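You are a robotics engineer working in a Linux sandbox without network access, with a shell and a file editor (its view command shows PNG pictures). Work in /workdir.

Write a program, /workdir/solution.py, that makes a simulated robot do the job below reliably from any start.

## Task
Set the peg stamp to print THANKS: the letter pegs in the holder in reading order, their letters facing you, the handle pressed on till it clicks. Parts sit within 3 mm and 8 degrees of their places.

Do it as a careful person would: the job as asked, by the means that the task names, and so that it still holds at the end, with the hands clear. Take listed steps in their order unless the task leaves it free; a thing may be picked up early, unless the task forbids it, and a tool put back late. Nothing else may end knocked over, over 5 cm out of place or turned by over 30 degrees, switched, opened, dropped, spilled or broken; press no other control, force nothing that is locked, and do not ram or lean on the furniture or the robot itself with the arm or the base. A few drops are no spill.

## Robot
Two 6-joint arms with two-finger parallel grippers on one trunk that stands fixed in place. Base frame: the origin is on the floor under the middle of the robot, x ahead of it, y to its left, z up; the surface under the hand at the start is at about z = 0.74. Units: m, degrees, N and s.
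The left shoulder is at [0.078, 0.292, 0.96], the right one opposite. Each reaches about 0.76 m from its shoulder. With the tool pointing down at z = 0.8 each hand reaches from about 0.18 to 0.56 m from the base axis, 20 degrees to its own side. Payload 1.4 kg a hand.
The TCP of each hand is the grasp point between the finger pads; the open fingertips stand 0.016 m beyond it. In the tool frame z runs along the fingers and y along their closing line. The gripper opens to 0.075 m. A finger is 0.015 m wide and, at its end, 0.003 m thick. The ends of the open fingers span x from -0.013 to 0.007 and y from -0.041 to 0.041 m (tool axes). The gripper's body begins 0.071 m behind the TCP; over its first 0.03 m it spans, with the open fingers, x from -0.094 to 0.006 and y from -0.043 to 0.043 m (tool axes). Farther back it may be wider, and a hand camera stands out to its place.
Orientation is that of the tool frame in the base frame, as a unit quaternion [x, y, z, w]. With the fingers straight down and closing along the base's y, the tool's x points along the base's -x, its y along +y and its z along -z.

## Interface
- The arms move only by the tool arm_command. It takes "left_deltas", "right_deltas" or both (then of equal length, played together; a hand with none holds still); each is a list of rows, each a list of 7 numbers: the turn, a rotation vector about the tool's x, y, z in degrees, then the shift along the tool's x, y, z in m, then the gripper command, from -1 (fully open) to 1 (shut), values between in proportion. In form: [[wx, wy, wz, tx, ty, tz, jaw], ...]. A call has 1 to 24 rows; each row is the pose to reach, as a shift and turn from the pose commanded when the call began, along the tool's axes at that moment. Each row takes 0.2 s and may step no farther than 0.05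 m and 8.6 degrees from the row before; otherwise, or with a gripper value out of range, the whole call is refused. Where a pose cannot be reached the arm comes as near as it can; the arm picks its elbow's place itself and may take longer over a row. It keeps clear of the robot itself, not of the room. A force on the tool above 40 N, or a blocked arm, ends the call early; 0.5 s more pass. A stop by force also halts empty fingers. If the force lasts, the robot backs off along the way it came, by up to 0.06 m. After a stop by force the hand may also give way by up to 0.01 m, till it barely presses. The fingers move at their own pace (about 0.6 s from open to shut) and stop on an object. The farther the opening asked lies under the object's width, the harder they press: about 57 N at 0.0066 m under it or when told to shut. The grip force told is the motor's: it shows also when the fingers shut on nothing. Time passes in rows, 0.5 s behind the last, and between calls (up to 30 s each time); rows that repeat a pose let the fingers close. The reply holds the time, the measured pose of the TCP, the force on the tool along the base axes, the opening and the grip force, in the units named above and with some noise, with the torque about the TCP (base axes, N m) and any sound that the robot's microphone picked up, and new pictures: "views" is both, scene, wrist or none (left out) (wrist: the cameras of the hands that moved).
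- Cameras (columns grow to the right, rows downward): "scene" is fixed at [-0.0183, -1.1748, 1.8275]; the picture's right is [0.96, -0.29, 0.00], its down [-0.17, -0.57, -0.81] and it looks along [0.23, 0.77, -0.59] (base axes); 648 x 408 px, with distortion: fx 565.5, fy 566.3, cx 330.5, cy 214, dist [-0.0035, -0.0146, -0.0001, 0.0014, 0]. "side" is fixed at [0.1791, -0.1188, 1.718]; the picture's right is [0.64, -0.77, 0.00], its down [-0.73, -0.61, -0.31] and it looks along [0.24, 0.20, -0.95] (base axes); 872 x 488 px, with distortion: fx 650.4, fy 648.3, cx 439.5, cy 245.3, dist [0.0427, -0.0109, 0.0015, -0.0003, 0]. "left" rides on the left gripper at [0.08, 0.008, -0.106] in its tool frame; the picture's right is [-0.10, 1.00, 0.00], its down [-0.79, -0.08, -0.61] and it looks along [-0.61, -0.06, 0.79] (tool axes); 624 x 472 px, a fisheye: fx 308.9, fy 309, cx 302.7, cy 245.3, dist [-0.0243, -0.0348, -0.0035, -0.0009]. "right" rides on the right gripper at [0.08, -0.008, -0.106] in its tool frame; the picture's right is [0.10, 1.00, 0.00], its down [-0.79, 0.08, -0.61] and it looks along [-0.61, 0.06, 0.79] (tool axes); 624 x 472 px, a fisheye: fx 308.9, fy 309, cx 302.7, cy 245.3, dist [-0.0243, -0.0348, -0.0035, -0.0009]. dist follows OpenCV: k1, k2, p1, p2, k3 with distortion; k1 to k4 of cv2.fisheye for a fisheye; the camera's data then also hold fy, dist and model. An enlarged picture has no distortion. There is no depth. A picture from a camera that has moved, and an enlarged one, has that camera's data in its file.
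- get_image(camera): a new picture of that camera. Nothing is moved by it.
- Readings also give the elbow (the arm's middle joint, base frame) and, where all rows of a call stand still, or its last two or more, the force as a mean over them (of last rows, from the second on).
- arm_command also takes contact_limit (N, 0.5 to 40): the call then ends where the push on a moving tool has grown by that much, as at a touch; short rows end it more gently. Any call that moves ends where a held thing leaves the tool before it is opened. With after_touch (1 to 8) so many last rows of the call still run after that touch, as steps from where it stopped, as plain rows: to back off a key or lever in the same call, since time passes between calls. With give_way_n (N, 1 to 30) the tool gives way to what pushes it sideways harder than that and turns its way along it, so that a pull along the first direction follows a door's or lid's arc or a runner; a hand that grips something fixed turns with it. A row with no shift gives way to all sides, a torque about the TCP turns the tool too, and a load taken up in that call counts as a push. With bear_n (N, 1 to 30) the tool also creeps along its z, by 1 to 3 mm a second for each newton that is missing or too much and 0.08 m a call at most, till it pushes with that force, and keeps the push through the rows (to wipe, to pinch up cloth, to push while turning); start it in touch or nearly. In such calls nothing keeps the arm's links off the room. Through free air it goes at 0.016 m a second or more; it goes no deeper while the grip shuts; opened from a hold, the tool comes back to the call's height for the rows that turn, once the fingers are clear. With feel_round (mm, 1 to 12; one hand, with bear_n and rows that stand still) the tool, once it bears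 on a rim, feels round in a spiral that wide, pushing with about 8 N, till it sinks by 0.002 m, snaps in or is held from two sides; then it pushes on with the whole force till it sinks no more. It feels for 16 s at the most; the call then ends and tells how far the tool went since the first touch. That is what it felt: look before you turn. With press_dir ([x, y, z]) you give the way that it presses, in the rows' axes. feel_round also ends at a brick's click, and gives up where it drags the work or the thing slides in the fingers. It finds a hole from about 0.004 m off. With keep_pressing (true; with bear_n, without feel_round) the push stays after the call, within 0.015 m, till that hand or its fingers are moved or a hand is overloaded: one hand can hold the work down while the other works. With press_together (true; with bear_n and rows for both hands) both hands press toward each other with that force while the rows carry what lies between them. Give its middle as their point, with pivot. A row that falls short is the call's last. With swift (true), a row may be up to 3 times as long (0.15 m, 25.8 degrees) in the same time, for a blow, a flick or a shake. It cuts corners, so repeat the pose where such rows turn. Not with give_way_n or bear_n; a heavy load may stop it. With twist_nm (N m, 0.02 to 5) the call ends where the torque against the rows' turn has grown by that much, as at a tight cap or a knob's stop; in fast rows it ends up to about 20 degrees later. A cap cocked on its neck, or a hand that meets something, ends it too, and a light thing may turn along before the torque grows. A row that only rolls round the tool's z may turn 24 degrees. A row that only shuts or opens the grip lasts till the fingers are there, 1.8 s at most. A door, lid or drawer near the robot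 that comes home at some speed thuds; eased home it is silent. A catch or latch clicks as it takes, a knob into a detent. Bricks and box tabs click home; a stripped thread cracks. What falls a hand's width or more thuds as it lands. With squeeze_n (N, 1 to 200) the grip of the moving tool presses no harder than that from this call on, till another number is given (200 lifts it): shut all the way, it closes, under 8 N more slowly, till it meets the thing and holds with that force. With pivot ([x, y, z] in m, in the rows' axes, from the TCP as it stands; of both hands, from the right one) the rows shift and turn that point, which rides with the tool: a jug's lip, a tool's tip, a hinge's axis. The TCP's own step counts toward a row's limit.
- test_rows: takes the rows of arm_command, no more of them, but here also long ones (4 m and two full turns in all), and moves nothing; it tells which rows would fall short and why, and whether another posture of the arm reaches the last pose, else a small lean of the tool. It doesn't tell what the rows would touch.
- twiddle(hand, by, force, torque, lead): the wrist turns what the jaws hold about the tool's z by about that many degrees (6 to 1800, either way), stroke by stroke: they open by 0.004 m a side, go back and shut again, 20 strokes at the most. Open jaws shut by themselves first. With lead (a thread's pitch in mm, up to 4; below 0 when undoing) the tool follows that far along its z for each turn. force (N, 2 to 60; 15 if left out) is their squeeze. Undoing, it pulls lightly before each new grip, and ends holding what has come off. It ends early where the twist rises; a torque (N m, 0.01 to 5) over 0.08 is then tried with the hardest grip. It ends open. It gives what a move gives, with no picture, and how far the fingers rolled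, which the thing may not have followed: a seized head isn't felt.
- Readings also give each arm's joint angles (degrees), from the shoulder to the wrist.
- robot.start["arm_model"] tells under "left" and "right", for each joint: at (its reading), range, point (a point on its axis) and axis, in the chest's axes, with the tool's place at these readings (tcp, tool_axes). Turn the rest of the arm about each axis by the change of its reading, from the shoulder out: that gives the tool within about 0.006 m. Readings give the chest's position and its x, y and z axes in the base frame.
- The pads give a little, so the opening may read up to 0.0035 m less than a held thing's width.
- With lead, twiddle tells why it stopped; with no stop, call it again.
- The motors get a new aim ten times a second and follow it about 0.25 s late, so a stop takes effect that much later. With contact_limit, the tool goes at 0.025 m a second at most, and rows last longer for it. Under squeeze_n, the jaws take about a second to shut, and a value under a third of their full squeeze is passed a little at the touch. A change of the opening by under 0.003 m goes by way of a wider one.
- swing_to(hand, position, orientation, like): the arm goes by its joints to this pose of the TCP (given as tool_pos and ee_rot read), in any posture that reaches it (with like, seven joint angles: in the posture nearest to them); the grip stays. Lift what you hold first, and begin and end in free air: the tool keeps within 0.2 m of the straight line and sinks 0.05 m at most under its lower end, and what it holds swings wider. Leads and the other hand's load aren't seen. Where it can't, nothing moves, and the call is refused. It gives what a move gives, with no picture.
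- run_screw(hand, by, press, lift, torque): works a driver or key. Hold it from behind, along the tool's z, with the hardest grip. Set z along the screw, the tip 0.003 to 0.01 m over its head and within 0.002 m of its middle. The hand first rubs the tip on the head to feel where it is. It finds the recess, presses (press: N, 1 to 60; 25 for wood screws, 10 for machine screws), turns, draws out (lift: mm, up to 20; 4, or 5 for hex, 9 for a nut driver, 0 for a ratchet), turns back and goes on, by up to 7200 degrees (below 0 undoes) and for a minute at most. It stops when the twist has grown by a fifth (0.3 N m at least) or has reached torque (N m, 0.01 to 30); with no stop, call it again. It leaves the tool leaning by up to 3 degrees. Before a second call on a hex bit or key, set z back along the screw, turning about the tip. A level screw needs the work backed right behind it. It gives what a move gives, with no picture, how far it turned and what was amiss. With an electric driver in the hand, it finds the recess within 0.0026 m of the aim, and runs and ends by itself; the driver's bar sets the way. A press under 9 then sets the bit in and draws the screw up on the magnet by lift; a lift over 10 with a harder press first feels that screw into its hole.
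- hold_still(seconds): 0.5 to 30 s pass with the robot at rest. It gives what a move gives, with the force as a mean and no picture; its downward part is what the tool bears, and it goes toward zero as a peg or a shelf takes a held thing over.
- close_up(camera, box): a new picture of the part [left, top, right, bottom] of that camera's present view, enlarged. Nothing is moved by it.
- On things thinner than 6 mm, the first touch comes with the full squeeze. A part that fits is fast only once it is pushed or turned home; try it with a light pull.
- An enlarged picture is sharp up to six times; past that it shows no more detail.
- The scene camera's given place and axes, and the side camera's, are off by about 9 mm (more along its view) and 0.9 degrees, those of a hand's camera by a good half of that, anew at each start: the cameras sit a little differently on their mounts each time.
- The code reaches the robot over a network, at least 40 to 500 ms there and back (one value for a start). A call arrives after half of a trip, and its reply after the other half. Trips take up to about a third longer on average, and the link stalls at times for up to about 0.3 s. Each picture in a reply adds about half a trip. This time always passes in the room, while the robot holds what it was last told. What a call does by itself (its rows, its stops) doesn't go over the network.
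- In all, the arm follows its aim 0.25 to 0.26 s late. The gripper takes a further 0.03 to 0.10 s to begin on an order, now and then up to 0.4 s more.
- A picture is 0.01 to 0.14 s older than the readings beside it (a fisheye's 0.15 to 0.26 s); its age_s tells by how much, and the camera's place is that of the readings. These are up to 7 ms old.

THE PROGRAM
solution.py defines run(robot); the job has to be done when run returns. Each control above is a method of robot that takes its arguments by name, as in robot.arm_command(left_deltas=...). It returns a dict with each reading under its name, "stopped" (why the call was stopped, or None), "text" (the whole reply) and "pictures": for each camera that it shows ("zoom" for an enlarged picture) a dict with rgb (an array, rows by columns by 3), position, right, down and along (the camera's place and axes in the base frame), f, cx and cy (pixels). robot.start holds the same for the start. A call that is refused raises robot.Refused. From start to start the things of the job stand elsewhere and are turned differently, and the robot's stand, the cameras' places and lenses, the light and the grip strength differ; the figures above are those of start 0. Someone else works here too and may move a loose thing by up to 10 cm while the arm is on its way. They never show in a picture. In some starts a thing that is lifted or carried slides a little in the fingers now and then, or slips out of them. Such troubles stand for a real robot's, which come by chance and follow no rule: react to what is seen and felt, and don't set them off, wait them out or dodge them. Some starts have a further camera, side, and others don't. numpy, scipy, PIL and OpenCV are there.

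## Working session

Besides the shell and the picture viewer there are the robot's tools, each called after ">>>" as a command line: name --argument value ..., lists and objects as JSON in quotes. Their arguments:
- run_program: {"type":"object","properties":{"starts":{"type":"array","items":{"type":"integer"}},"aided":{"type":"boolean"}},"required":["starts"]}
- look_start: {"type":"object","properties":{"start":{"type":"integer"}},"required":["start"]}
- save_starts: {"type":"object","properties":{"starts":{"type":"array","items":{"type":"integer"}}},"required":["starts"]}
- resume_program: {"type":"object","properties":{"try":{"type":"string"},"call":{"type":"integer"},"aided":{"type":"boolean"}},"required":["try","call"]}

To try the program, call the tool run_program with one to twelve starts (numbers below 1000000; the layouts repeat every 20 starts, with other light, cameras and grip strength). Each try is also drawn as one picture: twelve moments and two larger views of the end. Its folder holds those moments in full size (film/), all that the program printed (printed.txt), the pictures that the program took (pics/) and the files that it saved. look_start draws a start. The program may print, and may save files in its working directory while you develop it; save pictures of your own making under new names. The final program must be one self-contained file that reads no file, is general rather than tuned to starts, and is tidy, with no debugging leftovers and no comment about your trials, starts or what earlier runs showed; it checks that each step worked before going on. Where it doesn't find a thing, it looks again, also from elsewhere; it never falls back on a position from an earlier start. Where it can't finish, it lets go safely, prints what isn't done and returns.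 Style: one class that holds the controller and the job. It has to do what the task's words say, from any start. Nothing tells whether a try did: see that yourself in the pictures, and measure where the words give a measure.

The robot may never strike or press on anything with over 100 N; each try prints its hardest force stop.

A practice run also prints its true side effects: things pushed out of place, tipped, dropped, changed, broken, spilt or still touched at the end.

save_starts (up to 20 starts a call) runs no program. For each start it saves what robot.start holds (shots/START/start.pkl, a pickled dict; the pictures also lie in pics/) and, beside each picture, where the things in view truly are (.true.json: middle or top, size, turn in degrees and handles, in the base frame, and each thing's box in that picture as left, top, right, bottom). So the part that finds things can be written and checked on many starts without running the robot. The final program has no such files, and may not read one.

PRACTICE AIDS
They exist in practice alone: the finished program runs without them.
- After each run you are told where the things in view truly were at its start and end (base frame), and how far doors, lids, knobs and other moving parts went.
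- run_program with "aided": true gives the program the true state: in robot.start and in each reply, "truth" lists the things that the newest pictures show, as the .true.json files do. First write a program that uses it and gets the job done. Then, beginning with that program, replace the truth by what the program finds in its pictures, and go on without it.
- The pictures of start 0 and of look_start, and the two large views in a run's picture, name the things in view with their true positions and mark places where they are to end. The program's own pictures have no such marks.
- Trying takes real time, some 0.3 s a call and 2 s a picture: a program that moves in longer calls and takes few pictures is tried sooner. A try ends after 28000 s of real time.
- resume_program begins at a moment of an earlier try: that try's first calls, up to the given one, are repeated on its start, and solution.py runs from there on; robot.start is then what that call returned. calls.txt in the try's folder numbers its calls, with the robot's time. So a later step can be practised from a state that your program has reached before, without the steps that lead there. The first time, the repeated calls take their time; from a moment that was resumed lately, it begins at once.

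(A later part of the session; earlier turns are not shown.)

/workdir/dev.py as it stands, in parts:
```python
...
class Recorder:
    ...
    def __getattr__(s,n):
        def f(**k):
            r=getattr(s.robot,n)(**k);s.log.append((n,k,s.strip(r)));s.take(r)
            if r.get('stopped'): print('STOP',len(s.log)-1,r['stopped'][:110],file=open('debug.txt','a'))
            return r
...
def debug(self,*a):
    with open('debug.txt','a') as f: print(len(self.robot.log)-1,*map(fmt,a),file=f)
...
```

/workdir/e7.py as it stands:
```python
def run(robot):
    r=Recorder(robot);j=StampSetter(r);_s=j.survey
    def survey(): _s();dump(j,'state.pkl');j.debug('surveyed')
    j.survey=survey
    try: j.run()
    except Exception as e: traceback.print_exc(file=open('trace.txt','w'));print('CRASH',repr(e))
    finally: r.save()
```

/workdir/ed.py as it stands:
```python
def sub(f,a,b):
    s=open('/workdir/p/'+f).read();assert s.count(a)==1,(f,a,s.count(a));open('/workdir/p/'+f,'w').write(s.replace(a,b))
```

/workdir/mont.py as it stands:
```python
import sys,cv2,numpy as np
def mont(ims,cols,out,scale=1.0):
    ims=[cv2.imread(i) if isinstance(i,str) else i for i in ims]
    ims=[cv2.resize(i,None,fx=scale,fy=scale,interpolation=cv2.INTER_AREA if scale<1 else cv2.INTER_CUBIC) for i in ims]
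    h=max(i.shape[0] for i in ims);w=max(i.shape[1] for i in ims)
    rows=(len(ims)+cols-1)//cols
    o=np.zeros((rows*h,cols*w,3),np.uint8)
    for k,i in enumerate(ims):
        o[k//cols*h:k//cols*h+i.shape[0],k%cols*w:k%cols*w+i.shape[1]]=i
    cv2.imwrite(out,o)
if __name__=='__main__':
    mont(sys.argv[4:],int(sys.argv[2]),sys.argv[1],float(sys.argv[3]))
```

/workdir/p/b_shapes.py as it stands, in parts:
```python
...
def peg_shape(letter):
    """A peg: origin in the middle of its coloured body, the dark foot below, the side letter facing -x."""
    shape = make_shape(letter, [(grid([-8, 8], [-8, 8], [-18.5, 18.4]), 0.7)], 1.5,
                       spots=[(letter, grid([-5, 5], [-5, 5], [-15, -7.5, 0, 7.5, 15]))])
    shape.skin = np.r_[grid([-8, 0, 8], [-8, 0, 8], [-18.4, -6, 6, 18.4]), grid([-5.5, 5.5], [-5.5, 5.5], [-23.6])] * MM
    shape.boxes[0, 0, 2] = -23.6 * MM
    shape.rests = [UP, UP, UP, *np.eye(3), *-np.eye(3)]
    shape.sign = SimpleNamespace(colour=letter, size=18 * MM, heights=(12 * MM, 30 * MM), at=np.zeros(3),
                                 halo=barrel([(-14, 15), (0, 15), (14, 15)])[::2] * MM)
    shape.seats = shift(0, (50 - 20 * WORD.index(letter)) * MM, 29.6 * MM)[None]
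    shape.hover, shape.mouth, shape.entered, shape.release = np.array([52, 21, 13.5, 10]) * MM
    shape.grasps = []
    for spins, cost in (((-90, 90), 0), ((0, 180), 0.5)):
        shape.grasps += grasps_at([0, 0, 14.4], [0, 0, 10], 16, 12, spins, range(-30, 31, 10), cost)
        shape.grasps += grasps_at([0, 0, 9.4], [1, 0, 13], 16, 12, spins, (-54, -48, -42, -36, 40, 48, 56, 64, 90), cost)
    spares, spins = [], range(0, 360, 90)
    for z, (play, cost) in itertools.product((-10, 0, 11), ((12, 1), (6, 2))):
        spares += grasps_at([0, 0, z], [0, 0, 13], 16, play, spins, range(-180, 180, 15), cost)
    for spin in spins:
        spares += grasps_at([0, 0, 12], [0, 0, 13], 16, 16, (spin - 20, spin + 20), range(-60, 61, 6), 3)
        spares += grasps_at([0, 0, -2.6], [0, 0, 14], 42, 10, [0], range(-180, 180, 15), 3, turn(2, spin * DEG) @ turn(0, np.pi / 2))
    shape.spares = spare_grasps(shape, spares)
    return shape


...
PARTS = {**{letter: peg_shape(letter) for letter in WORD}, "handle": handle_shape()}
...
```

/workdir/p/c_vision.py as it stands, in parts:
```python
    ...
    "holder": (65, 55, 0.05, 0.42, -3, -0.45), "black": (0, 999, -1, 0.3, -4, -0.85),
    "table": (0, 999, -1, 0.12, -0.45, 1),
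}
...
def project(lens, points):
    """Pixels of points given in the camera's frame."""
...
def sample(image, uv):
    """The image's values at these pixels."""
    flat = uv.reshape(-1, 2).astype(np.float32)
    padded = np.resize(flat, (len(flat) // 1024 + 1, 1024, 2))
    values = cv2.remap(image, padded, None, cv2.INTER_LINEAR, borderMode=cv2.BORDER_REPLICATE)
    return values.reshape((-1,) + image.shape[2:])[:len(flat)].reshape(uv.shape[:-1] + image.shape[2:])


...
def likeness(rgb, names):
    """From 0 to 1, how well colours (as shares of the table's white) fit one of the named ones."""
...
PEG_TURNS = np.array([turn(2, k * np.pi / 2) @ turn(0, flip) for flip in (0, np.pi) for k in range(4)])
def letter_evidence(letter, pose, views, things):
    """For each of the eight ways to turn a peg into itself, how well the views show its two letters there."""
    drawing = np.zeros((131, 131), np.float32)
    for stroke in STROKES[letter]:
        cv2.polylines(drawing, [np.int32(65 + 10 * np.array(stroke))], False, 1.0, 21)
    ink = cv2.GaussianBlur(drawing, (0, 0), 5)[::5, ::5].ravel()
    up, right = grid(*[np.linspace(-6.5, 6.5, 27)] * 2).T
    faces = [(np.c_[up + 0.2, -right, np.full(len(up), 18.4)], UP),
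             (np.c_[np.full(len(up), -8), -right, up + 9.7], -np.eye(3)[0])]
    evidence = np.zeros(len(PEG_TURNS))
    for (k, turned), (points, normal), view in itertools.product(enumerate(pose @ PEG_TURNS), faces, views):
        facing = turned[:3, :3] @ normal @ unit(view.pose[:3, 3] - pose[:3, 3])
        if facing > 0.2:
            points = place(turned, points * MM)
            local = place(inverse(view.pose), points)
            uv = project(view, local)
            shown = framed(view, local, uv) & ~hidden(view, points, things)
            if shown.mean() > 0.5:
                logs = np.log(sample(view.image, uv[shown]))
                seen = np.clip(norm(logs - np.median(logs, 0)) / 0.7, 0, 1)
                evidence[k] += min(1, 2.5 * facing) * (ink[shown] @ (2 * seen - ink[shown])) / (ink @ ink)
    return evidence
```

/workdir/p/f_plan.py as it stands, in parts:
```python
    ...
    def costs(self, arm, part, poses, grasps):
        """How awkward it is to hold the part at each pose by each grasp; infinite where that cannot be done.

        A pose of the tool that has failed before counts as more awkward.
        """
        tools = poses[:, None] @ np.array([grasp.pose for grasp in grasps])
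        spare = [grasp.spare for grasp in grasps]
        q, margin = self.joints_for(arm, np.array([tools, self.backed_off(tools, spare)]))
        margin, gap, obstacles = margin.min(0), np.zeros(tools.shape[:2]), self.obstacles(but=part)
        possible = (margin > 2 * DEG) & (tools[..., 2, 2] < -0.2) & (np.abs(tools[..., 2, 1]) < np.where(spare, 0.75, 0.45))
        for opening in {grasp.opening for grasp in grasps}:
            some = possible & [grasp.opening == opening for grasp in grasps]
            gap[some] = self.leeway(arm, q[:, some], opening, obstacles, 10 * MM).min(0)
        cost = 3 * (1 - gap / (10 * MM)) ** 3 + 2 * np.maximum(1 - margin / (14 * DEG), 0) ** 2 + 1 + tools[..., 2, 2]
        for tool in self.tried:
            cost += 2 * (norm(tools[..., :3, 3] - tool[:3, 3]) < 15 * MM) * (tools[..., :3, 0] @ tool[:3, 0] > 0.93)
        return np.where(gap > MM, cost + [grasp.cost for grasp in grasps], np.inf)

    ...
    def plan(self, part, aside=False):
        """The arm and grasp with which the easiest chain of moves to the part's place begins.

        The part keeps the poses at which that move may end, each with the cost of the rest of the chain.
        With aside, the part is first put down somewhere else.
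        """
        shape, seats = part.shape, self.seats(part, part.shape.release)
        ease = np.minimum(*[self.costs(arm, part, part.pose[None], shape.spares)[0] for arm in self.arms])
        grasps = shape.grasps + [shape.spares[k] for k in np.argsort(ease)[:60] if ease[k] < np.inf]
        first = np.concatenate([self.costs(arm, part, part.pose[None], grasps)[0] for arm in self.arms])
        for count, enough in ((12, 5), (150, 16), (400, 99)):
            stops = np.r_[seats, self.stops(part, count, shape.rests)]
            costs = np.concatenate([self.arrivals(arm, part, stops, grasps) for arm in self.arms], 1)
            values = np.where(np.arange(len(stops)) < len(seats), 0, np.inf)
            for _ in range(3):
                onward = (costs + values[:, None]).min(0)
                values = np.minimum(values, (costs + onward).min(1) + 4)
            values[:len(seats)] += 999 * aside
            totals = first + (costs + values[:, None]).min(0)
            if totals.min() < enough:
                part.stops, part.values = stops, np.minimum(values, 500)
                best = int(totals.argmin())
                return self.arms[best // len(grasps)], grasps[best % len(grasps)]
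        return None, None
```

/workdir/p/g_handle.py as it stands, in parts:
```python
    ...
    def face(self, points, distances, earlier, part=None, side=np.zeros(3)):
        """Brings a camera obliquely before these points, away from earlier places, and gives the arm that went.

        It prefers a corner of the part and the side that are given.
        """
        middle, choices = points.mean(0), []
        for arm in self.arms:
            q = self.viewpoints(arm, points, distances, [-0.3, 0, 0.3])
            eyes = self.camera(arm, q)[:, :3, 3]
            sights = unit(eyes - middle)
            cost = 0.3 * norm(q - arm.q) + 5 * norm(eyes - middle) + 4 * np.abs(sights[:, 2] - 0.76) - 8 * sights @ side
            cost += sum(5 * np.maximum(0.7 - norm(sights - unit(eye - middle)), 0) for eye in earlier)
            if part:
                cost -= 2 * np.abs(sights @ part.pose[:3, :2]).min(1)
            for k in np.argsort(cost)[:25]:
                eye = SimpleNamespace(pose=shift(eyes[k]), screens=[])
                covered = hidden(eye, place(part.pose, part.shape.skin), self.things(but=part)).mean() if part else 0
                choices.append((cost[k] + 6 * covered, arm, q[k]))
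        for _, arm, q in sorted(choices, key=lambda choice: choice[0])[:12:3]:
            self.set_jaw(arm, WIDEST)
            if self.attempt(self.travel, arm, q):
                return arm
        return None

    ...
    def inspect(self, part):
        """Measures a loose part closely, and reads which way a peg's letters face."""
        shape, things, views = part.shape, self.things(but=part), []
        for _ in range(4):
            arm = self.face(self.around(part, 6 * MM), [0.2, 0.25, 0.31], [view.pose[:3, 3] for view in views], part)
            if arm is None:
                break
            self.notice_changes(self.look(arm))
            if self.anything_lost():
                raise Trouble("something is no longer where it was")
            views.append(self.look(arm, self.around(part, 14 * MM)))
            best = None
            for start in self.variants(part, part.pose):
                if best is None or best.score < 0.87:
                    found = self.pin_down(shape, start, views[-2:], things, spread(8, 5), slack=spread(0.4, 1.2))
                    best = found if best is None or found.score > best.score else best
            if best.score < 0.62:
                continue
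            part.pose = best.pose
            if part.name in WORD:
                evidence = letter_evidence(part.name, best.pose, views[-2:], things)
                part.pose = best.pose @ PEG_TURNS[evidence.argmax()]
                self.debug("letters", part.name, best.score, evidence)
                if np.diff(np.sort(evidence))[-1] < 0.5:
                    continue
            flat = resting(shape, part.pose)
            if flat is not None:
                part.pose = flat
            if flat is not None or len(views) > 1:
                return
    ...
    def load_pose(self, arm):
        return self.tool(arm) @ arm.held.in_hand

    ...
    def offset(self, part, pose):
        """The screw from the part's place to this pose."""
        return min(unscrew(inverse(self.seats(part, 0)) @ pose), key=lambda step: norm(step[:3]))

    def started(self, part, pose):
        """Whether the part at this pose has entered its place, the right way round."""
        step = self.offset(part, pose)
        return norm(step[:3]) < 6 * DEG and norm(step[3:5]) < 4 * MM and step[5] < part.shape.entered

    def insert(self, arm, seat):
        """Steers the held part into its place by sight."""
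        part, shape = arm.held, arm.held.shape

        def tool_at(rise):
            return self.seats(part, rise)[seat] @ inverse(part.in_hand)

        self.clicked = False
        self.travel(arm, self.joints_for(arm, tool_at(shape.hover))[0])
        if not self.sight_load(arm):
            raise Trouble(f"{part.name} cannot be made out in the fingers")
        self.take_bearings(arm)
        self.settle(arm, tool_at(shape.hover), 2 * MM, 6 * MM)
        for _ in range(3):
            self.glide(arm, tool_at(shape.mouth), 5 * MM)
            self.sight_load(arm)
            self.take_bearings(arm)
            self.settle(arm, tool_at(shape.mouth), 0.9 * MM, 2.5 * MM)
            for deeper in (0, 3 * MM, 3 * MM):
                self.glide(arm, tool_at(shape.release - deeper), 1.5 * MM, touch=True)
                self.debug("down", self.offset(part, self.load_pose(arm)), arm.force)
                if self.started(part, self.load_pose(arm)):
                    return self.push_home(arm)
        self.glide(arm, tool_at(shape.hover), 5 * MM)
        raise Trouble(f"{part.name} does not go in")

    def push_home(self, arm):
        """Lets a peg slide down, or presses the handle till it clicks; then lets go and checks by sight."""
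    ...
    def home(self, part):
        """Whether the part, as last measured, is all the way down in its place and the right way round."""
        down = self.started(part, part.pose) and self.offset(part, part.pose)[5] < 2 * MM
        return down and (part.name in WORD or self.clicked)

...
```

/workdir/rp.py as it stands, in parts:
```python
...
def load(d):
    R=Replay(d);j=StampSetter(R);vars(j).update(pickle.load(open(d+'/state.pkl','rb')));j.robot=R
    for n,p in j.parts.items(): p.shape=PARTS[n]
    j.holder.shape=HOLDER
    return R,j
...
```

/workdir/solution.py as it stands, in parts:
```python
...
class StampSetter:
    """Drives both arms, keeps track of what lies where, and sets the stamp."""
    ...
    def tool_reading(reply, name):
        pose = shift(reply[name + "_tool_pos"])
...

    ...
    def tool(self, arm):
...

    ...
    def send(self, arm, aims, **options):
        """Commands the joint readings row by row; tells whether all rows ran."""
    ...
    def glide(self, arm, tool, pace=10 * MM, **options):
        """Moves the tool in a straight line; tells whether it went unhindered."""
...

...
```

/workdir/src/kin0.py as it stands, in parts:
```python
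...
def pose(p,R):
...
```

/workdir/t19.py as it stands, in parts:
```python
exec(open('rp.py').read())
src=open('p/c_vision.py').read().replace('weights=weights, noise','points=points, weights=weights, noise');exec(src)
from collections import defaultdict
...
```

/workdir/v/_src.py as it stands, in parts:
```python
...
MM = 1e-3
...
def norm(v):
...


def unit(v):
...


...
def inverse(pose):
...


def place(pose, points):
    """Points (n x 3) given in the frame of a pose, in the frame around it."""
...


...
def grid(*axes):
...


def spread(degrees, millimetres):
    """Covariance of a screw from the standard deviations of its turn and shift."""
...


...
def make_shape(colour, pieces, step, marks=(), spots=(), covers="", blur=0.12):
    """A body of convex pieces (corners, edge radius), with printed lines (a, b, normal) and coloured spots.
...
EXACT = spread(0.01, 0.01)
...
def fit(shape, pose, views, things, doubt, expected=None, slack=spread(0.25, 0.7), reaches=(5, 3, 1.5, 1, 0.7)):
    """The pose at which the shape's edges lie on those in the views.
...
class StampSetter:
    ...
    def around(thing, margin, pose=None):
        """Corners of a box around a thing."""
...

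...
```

View /workdir/v/m.png

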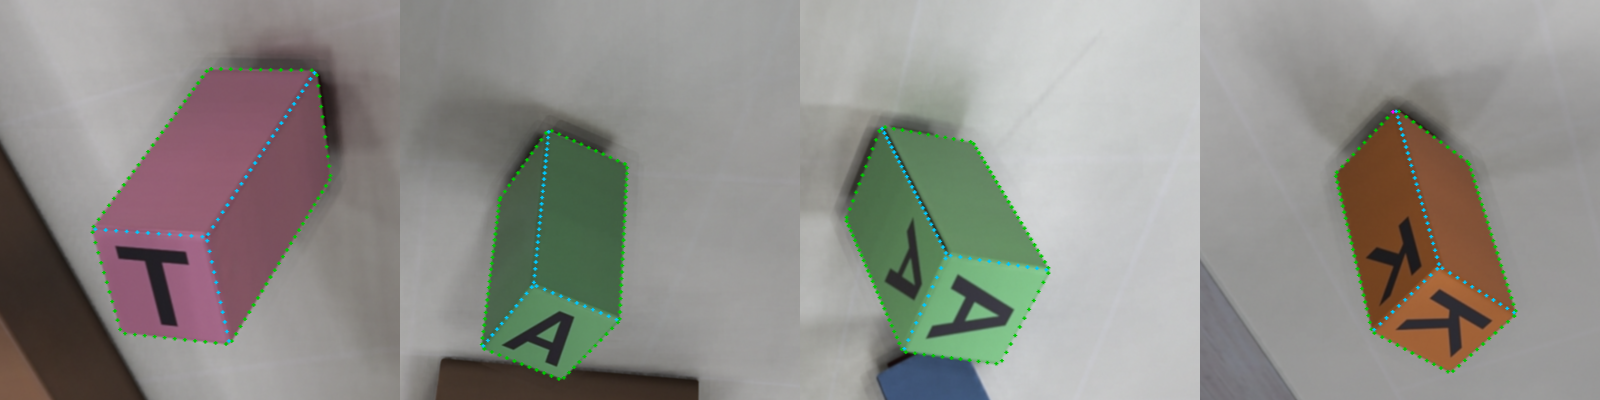

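```bash
cd /workdir && cat > t33.py <<'E'
exec(open('rp.py').read())
V=pickle.load(open('v/peg_views.pkl','rb'))
for x in V: x[4].image=x[4].image.astype(np.float32)
for w,low in ((8,-18.5),(8,-18),(8,-17.5),(8,-17),(8,-16.5),(7.9,-17)):
    sc=[]
    for d,c,n,t,v,p,s in V[::2]:
        if s<.9: continue
        S=make_shape(n,[(grid([-w,w],[-w,w],[low,18.4]),.7)],1.5)
        f=fit(S,p,[v],[],spread(3,4),slack=EXACT,reaches=(2,1.5,1,.7));sight=unit(v.pose[:3,3]-p[:3,3])
        sc.append([f.score,np.degrees(np.arcsin(f.pose[:3,2]@sight)-np.arcsin(sight[2])),(f.pose[:3,3]-np.array(t['centre'])-[0,0,.0026])@sight/MM])
    print(w,low,np.mean(sc,0).round(3),np.std(sc,0))
E
python t33.py
```

```text
8 -18.5 [0.96 0.72 1.02] [0.01 0.58 4.08]
8 -18 [0.96 0.04 1.09] [0.01 0.53 4.11]
8 -17.5 [ 0.96 -0.63  1.22] [0.02 0.51 4.13]
8 -17 [ 0.94 -1.29  1.36] [0.03 0.51 4.15]
8 -16.5 [ 0.91 -1.98  1.5 ] [0.04 0.53 4.18]
7.9 -17 [ 0.96 -0.74  3.53] [0.02 0.52 4.12]
```

```bash
cd /workdir && grep -n "18\.4\|18\.5\|23\.6\|29\.6\|14\.4\|9\.4\|9\.7\|2\.6\]" p/*.py | cut -c1-60; sed -i 's/\[-18\.5, 18\.4\]/[-18, 18]/; s/\[-18\.4, -6, 6, 18\.4\]/[-18, -6, 6, 18]/; s/-23\.6/-24/g; s/29\.6 \* MM/30 * MM/; s/\[0, 0, 14\.4\]/[0, 0, 14]/; s/\[0, 0, 9\.4\]/[0, 0, 9]/; s/\[0, 0, -2\.6\]/[0, 0, -3]/' p/b_shapes.py; sed -i 's/len(up), 18\.4)/len(up), 18)/; s/up + 9\.7/up + 9.3/' p/c_vision.py; sed -i 's/23\.6 \* MM/24 * MM/' p/e_find.py
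python - <<'E'
from ed import sub
sub('b_shapes.py','''[-15, -7.5, 0, 7.5, 15]))])''','''[-15, -7.5, 0, 7.5, 15]))], blur=0.18)''')
sub('c_vision.py','''                logs = np.log(sample(view.image, uv[shown]))
                seen = np.clip(norm(logs - np.median(logs, 0)) / 0.7, 0, 1)
''','''                rgb = sample(view.image, uv[shown])
                seen = np.clip(norm(np.log(rgb / np.median(rgb, 0))) / 0.7, 0, 1)
                seen *= 1 - likeness(rgb, "rubber")
''')
sub('c_vision.py','''    "table": (0''','''    "rubber": (15, 20, 0.55, 3, -4, -0.9), "table": (0''')
E
cat > t34.py <<'E'
exec(open('rp.py').read())
V=pickle.load(open('v/peg_views.pkl','rb'));out={}
for d,c,n,t,v,p,s in V:
    if s<.6: continue
    v.image=v.image.astype(np.float32);S=PARTS[n]
    f=fit(S,p,[v],[],spread(3,4),slack=EXACT);e=letter_evidence(n,f.pose,[v],[])
    if t['tilt']>45:
        print(c,'%.2f'%f.score,e)
        if c==184:
            for flip in (0,4):
                P=place(inverse(v.pose)@f.pose@PEG_TURNS[flip],np.array([[0,0,-24],[2,2,-24],[-2,2,-24],[0,5,-23]])*MM);L=np.log(sample(v.image,project(v,P)));r,b=L[:,0]-L[:,1],L[:,2]-L[:,1];print(np.degrees(np.arctan2(b,r)),np.hypot(r,b),L.max(1))
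    else: out.setdefault(n,[]).append([f.score,e.max(),np.diff(np.sort(e))[-1]])
for n in out: print(n,np.array(out[n]).T)
E
python t34.py
```

```text
p/b_shapes.py:87:    shape = make_shape(letter, [(grid([-8, 
p/b_shapes.py:89:    shape.skin = np.r_[grid([-8, 0, 8], [-8
p/b_shapes.py:90:    shape.boxes[0, 0, 2] = -23.6 * MM
p/b_shapes.py:94:    shape.seats = shift(0, (50 - 20 * WORD.
p/b_shapes.py:98:        shape.grasps += grasps_at([0, 0, 14
p/b_shapes.py:99:        shape.grasps += grasps_at([0, 0, 9.
p/b_shapes.py:105:        spares += grasps_at([0, 0, -2.6], 
p/b_shapes.py:127:    shape.grasps = grasps_at([0, 0, 66.5],
p/b_shapes.py:128:    shape.grasps += grasps_at([0, 0, 66.5]
p/b_shapes.py:130:    spares = grasps_at([0, 0, 66], [0, 0, 
p/c_vision.py:276:    faces = [(np.c_[up + 0.2, -right, np.f
p/c_vision.py:277:             (np.c_[np.full(len(up), -8), 
p/e_find.py:71:        standing = shift(*pose[:2, 3], TABLE 
171 0.83 [-0.96  0.    0.   -0.84 -0.94  0.    0.   -0.89]
176 0.73 [-0.92  0.92  0.    0.   -0.92 -0.82  0.    0.  ]
181 0.74 [-0.28  0.95  0.7  -0.27 -0.97  0.    0.   -0.66]
184 0.83 [-0.93  0.    0.   -0.62  0.09  1.11  1.09  0.45]
[  11.4    11.41   12.9  -135.58] [0.79 0.81 0.81 0.41] [-1.08 -1.11 -1.07 -0.65]
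[-138.83 -139.18 -153.81 -139.39] [0.51 0.55 0.02 0.52] [-0.18 -0.17 -0.11 -0.18]
198 0.82 [-0.96  0.    0.   -0.84 -0.94  0.    0.   -0.91]
203 0.72 [-0.94  0.92  0.    0.   -0.92 -0.81  0.    0.  ]
208 0.76 [-0.41  0.67  0.61  0.02 -0.96  0.    0.   -0.42]
211 0.79 [-0.93  0.    0.   -0.61  0.13  1.13  1.1   0.48]
T [[0.97 0.97 0.97 0.97 0.96 0.97 0.97 0.97]
 [1.24 1.21 1.22 2.36 2.38 2.36 1.25 1.29]
 [1.24 1.21 1.22 1.89 1.9  1.89 1.25 1.29]]
H [[0.96 0.97 0.97 0.97 0.94 0.97 0.97]
 [2.46 1.18 2.58 2.21 2.51 1.26 2.6 ]
 [1.31 0.91 1.31 1.1  1.27 0.91 1.34]]
A [[0.97 0.97 0.97 0.97 0.96 0.97 0.97 0.97 0.96 0.97 0.96 0.97 0.96]
 [1.03 2.08 1.09 1.06 2.11 1.04 2.06 1.05 2.07 2.06 1.08 1.06 2.1 ]
 [0.5  1.55 0.42 0.45 1.4  0.5  1.47 0.46 1.45 1.53 0.49 0.49 1.56]]
N [[0.97 0.97 0.97 0.96 0.97 0.97 0.93 0.97]
 [1.12 1.11 2.24 2.23 1.13 2.29 1.14 2.23]
 [0.69 0.62 1.11 1.13 0.66 1.14 0.65 1.11]]
K [[0.97 0.95 0.97 0.97 0.97 0.97]
 [1.14 2.25 1.13 2.34 2.34 1.15]
 [0.74 1.8  0.77 1.8  1.85 0.63]]
S [[0.97 0.97 0.97 0.97 0.97 0.97]
 [1.06 2.11 1.05 2.19 0.96 1.01]
 [0.77 1.16 0.73 1.19 0.75 0.77]]
```

```bash
cd /workdir && python - <<'E'
from ed import sub
sub('c_vision.py','''                seen *= 1 - likeness(rgb, "rubber")
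                evidence[k] += min(1, 2.5 * facing) * (ink[shown] @ (2 * seen - ink[shown])) / (ink @ ink)
''','''                alike = ink[shown] @ (2 * seen - ink[shown]) / (ink @ ink)
                evidence[k] += min(1, 2.5 * facing) * max(alike - 8 * normal[2] * likeness(rgb, "rubber").mean(), -1)
''')
sub('c_vision.py','"rubber": (15, 20, 0.55, 3, -4, -0.9)','"rubber": (12, 14, 0.6, 3, -4, -0.7)')
sub('g_handle.py','''                evidence = letter_evidence(part.name, best.pose, views[-2:], things)
''','''                own = [fit(shape, best.pose, [view], things, spread(2, 2), slack=EXACT).pose for view in views]
                evidence = sum(letter_evidence(part.name, pose, [view], things) for pose, view in zip(own, views))
''')
sub('g_handle.py','''                cost -= 2 * np.abs(sights @ part.pose[:3, :2]).min(1)
''','''                cost -= 2 * np.abs(sights @ part.pose[:3, :3]).min(1) + 0.5 * (sights @ part.pose[:3, 2] > 0.2)
''')
sub('g_handle.py','''        for _ in range(4):
            arm = self.face(self.around(part, 6 * MM)''','''        for _ in range(5):
            arm = self.face(self.around(part, 6 * MM)''')
E
python t34.py; grep -B28 -A3 "K does not" runs/017_start28/debug.txt | cut -c1-130;  grep -B12 -A6 "H is not home" runs/017_start36/debug.txt | cut -c1-130; grep -B5 -A6 "no way" runs/017_start24/debug.txt | cut -c1-130
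```

```text
171 0.83 [-0.96  0.    0.   -0.84 -0.94  0.    0.   -0.89]
176 0.73 [-0.92  0.92  0.    0.   -0.92 -0.82  0.    0.  ]
181 0.74 [-0.28  0.95  0.7  -0.27 -0.97  0.    0.   -0.66]
184 0.83 [-0.93  0.    0.   -0.62 -0.94  0.14  0.13 -0.61]
[  11.4    11.41   12.9  -135.58] [0.79 0.81 0.81 0.41] [-1.08 -1.11 -1.07 -0.65]
[-138.83 -139.18 -153.81 -139.39] [0.51 0.55 0.02 0.52] [-0.18 -0.17 -0.11 -0.18]
198 0.82 [-0.96  0.    0.   -0.84 -0.94  0.    0.   -0.91]
203 0.72 [-0.94  0.92  0.    0.   -0.92 -0.81  0.    0.  ]
208 0.76 [-0.41  0.67  0.61  0.02 -0.96  0.    0.   -0.42]
211 0.79 [-0.93  0.    0.   -0.61 -0.88  0.14  0.16 -0.65]
T [[0.97 0.97 0.97 0.97 0.96 0.97 0.97 0.97]
 [1.25 1.23 1.22 2.36 2.38 2.36 1.25 1.29]
 [1.25 1.23 1.22 1.89 1.9  1.89 1.25 1.29]]
H [[0.96 0.97 0.97 0.97 0.94 0.97 0.97]
 [2.46 1.18 2.58 2.21 2.51 1.26 2.6 ]
 [1.31 0.91 1.31 1.1  1.27 0.91 1.34]]
A [[0.97 0.97 0.97 0.97 0.96 0.97 0.97 0.97 0.96 0.97 0.96 0.97 0.96]
 [1.03 2.08 1.09 1.06 2.11 1.04 2.06 1.05 2.07 2.06 1.08 1.06 2.1 ]
 [0.5  1.55 0.42 0.45 1.4  0.5  1.47 0.46 1.45 1.53 0.49 0.49 1.56]]
N [[0.97 0.97 0.97 0.96 0.97 0.97 0.93 0.97]
 [1.12 1.11 2.24 2.23 1.13 2.29 1.14 2.23]
 [0.69 0.62 1.11 1.13 0.66 1.14 0.65 1.11]]
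K [[0.97 0.95 0.97 0.97 0.97 0.97]
 [1.14 2.25 1.13 2.34 2.34 1.15]
 [0.74 1.8  0.77 1.8  1.85 0.63]]
S [[0.97 0.97 0.97 0.97 0.97 0.97]
 [1.06 2.11 1.05 2.19 0.96 1.01]
 [0.77 1.16 0.73 1.19 0.75 0.77]]
240    settle [-0.1 0.4 0.2|-2.1 0.1 -1.1]
241    settle [-0.0 0.2 0.2|-0.9 0.4 -0.5]
242 grip 0.015
244 load score 0.93 col 0.80 seen 41 sd [0.7 0.6 1.1|0.2 0.7 1.0] [0.1 -1.0 0.9|1.1 1.7 1.5]
244 deliver K 0 0.009628 [ 0.38 -0.09  0.78]
246 load score 0.92 col 0.70 seen 47 sd [0.7 0.6 1.2|0.2 0.5 0.8] [-0.0 0.4 -0.9|0.3 0.2 -0.2]
247 holder score 0.95 col 0.76 seen 155 sd [0.2 0.2 0.0|0.1 0.1 0.3] [0.1 0.4 0.1|-1.4 -1.4 -0.3]
247    settle [-0.0 0.1 -0.8|-0.2 0.9 -0.5]
249 load score 0.89 col 0.67 seen 42 sd [0.8 0.6 0.9|0.2 0.8 1.1] [-0.0 -0.0 -0.3|-0.0 0.1 -0.1]
250 holder score 0.93 col 0.78 seen 148 sd [0.2 0.3 0.1|0.1 0.1 0.3] [-0.0 0.2 -0.0|-0.4 -0.0 -0.8]
250    settle [-0.4 -0.3 -0.5|-1.7 -2.6 0.0]
251    settle [-0.0 -0.0 -0.1|-0.7 -0.4 -0.2]
252 down [0.2 -0.3 0.0|0.2 0.3 15.2] [-0.9 -0.3  2.9]
253 down [0.3 -0.2 0.1|-0.0 0.3 14.8] [0.2 1.1 4.3]
254 down [0.2 -0.2 0.1|0.2 0.3 14.7] [0.7 0.6 4.9]
256 load score 0.91 col 0.64 seen 42 sd [0.8 0.6 0.9|0.2 0.8 1.1] [-0.0 0.2 0.1|-0.0 0.1 -0.1]
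257 holder score 0.94 col 0.75 seen 152 sd [0.1 0.3 0.1|0.1 0.1 0.2] [-0.2 0.1 -0.0|0.2 -0.4 0.4]
257    settle [0.2 -0.0 0.1|-1.2 -0.9 -0.5]
258    settle [0.1 0.1 0.1|-0.2 -0.1 0.0]
259 down [0.1 0.0 0.1|0.2 0.8 14.4] [-0.2 -1.   3.6]
260 down [0.1 -0.1 -0.1|0.0 0.4 13.5] [-0.6 -0.1  3.8]
261 down [0.1 -0.1 -0.1|0.0 0.4 13.6] [1.5 2.3 4.8]
263 load score 0.94 col 0.70 seen 47 sd [0.6 0.5 1.1|0.1 0.5 0.7] [-0.1 0.2 -0.0|-0.0 0.1 -0.1]
264 holder score 0.95 col 0.77 seen 149 sd [0.2 0.3 0.1|0.1 0.1 0.2] [-0.0 -0.1 0.0|-0.1 0.3 0.2]
264    settle [0.0 0.1 -0.2|-0.3 -0.7 -0.2]
265 down [0.2 -0.1 0.0|-0.3 0.3 14.1] [-3.6 -2.6  2.2]
266 down [0.2 -0.1 0.1|-0.3 0.1 13.5] [-1.4  0.   3.8]
267 down [0.1 -0.2 -0.1|0.2 0.1 13.6] [-0.3  0.4  4.2]
268 TROUBLE K does not go in
269 load score 0.86 col 0.70 seen 47 sd [0.6 0.6 1.3|0.2 0.5 0.8] [-0.7 -0.1 0.2|-0.1 0.5 -0.7]
269 deliver K 0 2 [ 0.38 -0.09  0.78]
271 load score 0.88 col 0.65 seen 47 sd [0.6 0.6 1.7|0.2 0.5 0.7] [-0.3 0.2 -0.2|0.0 0.1 -0.2]
152 deliver H 0 0.001041 [0.36 0.04 0.78]
156 load score 0.93 col 0.79 seen 42 sd [0.5 0.6 0.9|0.2 0.5 0.9] [-0.1 0.7 0.1|0.2 0.1 -0.1]
157 holder score 0.98 col 0.87 seen 142 sd [0.3 0.2 0.0|0.1 0.1 0.4] [-0.0 0.7 0.2|-1.7 -0.9 -0.9]
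157    settle [0.2 0.0 -0.1|0.9 1.0 1.8]
159 load score 0.93 col 0.74 seen 41 sd [0.5 0.6 0.8|0.2 0.6 0.9] [0.1 -0.0 0.0|-0.1 -0.0 0.1]
160 holder score 0.98 col 0.86 seen 134 sd [0.2 0.2 0.0|0.0 0.1 0.2] [-0.2 0.0 -0.1|0.6 -0.4 -0.8]
160    settle [0.1 -0.1 0.1|-0.9 -1.5 1.2]
161    settle [0.1 -0.1 0.0|-0.3 -0.7 0.6]
162 down [-0.0 0.0 -0.1|0.1 -0.2 10.7] [-2.4 -3.4  0.3]
167 holder score 0.97 col 0.86 seen 190 sd [0.2 0.2 0.0|0.1 0.1 0.2] [-0.4 0.2 -0.2|0.3 -2.6 -1.4]
168    read [ 1.15 -0.34  1.16  0.27  0.    0.    0.    0.  ]
168 seat H False score 0.79 col 0.79 seen 59 sd [1.4 0.6 0.6|0.2 0.5 0.9] [-0.0 0.6 0.2|0.6 -0.1 2.4]
168 TROUBLE H is not home
171 letters H 0.8715 [ 2.52 -0.03  1.12  0.41  0.    0.    0.    0.  ]
174 letters A 0.9684 [-0.89 -0.92  0.    0.   -0.71 -0.39  0.98  0.49]
177 letters A 0.9787 [ 2.85 -0.81 -0.59  1.03 -0.81 -1.82 -0.89  0.  ]
177 plan A right [127.3 -127.3 -0.0|0.0 0.0 24.4]
180 pregrasp score 0.91 col 0.92 seen 91 sd [0.3 0.3 0.5|0.1 0.3 0.7] [-0.3 -0.3 -0.0|-0.0 -1.9 -1.6]
182 pregrasp score 0.96 col 0.92 seen 91 sd [0.4 0.2 0.5|0.1 0.4 0.6] [0.0 0.5 -0.1|-0.1 0.5 -0.2]
296 seat N True score 0.80 col 0.87 seen 46 sd [0.7 0.7 0.7|0.8 0.1 0.5] [0.4 -0.4 0.7|-0.0 1.0 0.4]
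296    read [2.06 0.43 0.32 0.45 0.   0.   0.   0.  ]
296 seat K True score 0.71 col 0.82 seen 57 sd [0.6 0.8 0.8|0.7 0.2 0.5] [-1.1 -0.4 -0.7|0.1 0.5 0.7]
296    read [1.8  0.34 0.69 0.33 0.   0.   0.   0.  ]
296 seat S True score 0.59 col 0.90 seen 38 sd [1.1 0.8 1.0|0.8 0.3 0.5] [-1.1 0.0 0.3|0.2 1.2 0.5]
304 TROUBLE there is no way to move handle
312 plan handle right [-41.8 -100.8 100.8|7.8 35.8 25.7]
318 pregrasp score 0.84 col 0.52 seen 162 sd [0.1 0.3 0.1|0.3 0.6 0.1] [0.1 0.3 0.7|-1.4 -2.2 -2.0]
320 pregrasp score 0.82 col 0.48 seen 133 sd [0.1 0.3 0.1|0.2 0.5 0.1] [0.0 0.0 0.0|-0.1 -1.3 -0.9]
321    settle [0.3 -0.3 -0.2|2.1 -1.0 1.3]
322    settle [0.1 0.1 -0.2|0.6 -1.4 -1.2]
323    settle [0.1 0.0 -0.2|0.9 -1.0 0.9]
```

```bash
cd /workdir && sed -n 250,256p runs/017_start28/calls.txt | cut -c1-120; cat > e10.py <<'E'
def run(robot):
    s=robot.start;name='right' if s['right_gripper_width']<.02 else 'left'
    T=StampSetter.tool_reading(s,name);print(name,T[:3,3]*1000,T[:3,2])
    r=robot.arm_command(**{name+'_deltas':[[0,0,0,0,0,0,1]]*3},bear_n=5,feel_round=3,press_dir=(-T[2,:3]).tolist())
    print([l for l in r['text'].split('\n') if not l.startswith(('left_','right_','chest'))],r['stopped'],s['clock'])
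    for k in range(2):
        U=StampSetter.tool_reading(r,name);print((U-T)[:3,3]*1000,r[name+'_contact_force'],r[name+'_gripper_width'])
        r=robot.arm_command(**{name+'_deltas':[[0,0,0,0,0,0,1 if k==0 else .3]]*3})
    U=StampSetter.tool_reading(r,name);print((U-T)[:3,3]*1000,r[name+'_contact_force'],r[name+'_gripper_width'])
E
cat p/[a-z]_*.py dev.py e10.py > solution.py
```

```text
250 489.4 s close_up
251 491.0 s arm_command
252 493.6 s arm_command
253 495.9 s arm_command
254 498.2 s arm_command
255 499.6 s arm_command
256 499.8 s close_up
```

>>> resume_program --try "017_start28" --call 252 --aided true

```text
start 28: the program ran to its end; ended at 507 s after 3 calls; force stops 0; side effects: none; picture: runs/018_start28/film.png
truly, at the start (base frame, m): letter peg middle [0.253, 0.143, 0.761], turned -179.0 degrees; letter peg middle [0.256, -0.022, 0.761], turned 157.0 degrees; letter peg middle [0.292, 0.045, 0.761], turned 80.0 degrees; letter peg middle [0.279, 0.085, 0.761], turned 33.0 degrees; letter peg middle [0.497, -0.196, 0.761], turned -76.0 degrees; letter peg middle [0.516, 0.184, 0.761], turned 150.0 degrees; stamp handle middle [0.504, 0.001, 0.753], turned 112.0 degrees; pink postal box right front ear middle [0.247, 0.424, 0.741], turned to -0.0 degrees (shut 90.0, open 0.0); peg holder middle [0.375, -0.035, 0.758], turned -90.0 degrees; pink postal box front wall middle [0.246, 0.535, 0.741], turned to 0.0 degrees (shut 90.0, open 0.0); pink postal box right outer wall middle [0.323, 0.42, 0.741], turned to 0.0 degrees (shut 90.0, open 0.0); letter rack middle [0.375, -0.22, 0.75], turned -90.0 degrees; pink postal box middle [0.323, 0.535, 0.741], turned -90.0 degrees; pink postal box right wall top middle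 [0.323, 0.394, 0.741], turned to 0.0 degrees (shut 90.0, open 0.0); pink postal box right inner wall middle [0.323, 0.368, 0.741], turned to 0.0 degrees (shut 90.0, open 0.0); handle rest middle [0.438, -0.047, 0.749], turned -86.0 degrees
truly, at the end (base frame, m): letter peg middle [0.374, 0.014, 0.767], turned -90.0 degrees; letter peg middle [0.374, -0.006, 0.767], turned -90.0 degrees; letter peg middle [0.374, -0.026, 0.767], turned -90.0 degrees; letter peg middle [0.374, -0.045, 0.767], turned -90.0 degrees; letter peg middle [0.374, -0.066, 0.767], turned -90.0 degrees; letter peg middle [0.516, 0.184, 0.761], turned 150.0 degrees; stamp handle middle [0.504, 0.001, 0.753], turned 112.0 degrees; peg holder middle [0.374, -0.036, 0.758], turned -90.0 degrees; handle rest middle [0.438, -0.047, 0.749], turned -86.0 degrees; letter rack middle [0.375, -0.22, 0.75], turned -90.0 degrees; letter rack middle [0.375, 0.15, 0.75], turned -90.0 degrees; pink postal box right front ear middle [0.247, 0.424, 0.741], turned to -0.0 degrees (shut 90.0, open 0.0); pink postal box right outer wall middle [0.323, 0.42, 0.741], turned to 0.0 degrees (shut 90.0, open 0.0); pink postal box front wall middle [0.246, 0.535, 0.741], turned to 0.0 degrees (shut 90.0, open 0.0); pink postal box right wall top middle [0.323, 0.394, 0.741], turned to 0.0 degrees (shut 90.0, open 0.0); pink postal box middle [0.323, 0.535, 0.741], turned -90.0 degrees
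truly, parts that move: pink postal box right front ear turns from 90 (shut) to 0 (open) degrees: -0 at the start, -0 to -0 on the way, -0 at the end; pink postal box front wall turns from 90 (shut) to 0 (open) degrees: 0 at the start, 0 to 0 on the way, 0 at the end; pink postal box right outer wall turns from 90 (shut) to 0 (open) degrees: 0 at the start, 0 to 0 on the way, 0 at the end; pink postal box right wall top turns from 90 (shut) to 0 (open) degrees: 0 at the start, 0 to 0 on the way, 0 at the end; pink postal box right inner wall turns from 90 (shut) to 0 (open) degrees: 0 at the start, 0 to 0 on the way, 0 at the end; pink postal box right back ear turns from 90 (shut) to 0 (open) degrees: 0 at the start, 0 to 0 on the way, 0 at the end; pink postal box back wall turns from 90 (shut) to 0 (open) degrees: -0 at the start, -0 to -0 on the way, -0 at the end; pink postal box left front ear turns from 90 (shut) to 0 (open) degrees: -0 at the start, -0 to -0 on the way, -0 at the end
right [368.8 -61.2 812.5] [ 0.03  0.03 -1.  ]
['clock: 504.6', "right joints allow a turn about the tool's z of: [170.0, -70.0]", 'the right tool went since the first touch: [0.0012, 0.0014, -0.0157]', 'stopped in row 3 (right hand): it sank and bears again, or is held from two sides; the commanded pose is now the measured one'] stopped in row 3 (right hand): it sank and bears again, or is held from two sides; the commanded pose is now the measured one 490.9
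[  0.8   2.1 -14.7] [-0.2, -0.1, 0.7] 0.0147
[  0.7   2.2 -14.8] [-0.2, 0.0, -0.1] 0.0147
[  0.7   2.3 -14.8] [-0.3, 0.2, 0.5] 0.0261
```

```bash
cd /workdir && python - <<'E'
from ed import sub
sub('g_handle.py','''        for _ in range(3):
            self.glide(arm, tool_at(shape.mouth), 5 * MM)''','''        for _ in range(2):
            self.glide(arm, tool_at(shape.mouth), 5 * MM)''')
sub('g_handle.py','''            for deeper in (0, 3 * MM, 3 * MM):
                self.glide(arm, tool_at(shape.release - deeper), 1.5 * MM, touch=True)
                self.debug("down", self.offset(part, self.load_pose(arm)), arm.force)
                if self.started(part, self.load_pose(arm)):
                    return self.push_home(arm)
''','''            self.glide(arm, tool_at(shape.release), 1.5 * MM, touch=True)
            self.debug("down", self.offset(part, self.load_pose(arm)), arm.force)
            if not self.started(part, self.load_pose(arm)):
                self.send(arm, np.array([arm.aim] * 3), bear_n=5, feel_round=3, press_dir=(-self.tool(arm)[2, :3]).tolist())
                self.debug("down", self.offset(part, self.load_pose(arm)), arm.force)
            if self.started(part, self.load_pose(arm)):
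                return self.push_home(arm)
''')
sub('g_handle.py','self.offset(part, part.pose)[5] < 2 * MM','self.offset(part, part.pose)[5] < 3.5 * MM')
sub('f_plan.py','np.where(gap > MM, cost','np.where(gap > max(1 - part.failures, -3) * MM, cost')
sub('f_plan.py','''        A pose of the tool that has failed before counts as more awkward.
''','''        A pose of the tool that has failed before counts as more awkward; after failures, less room will do.
''')
E
sed -i "s/if r.get('stopped'): print/if r.get('stopped') and 'sank' not in r['stopped']: print/" dev.py
cat p/[a-z]_*.py dev.py e7.py > solution.py; python -c "import solution"
```

```text
(no output)
```

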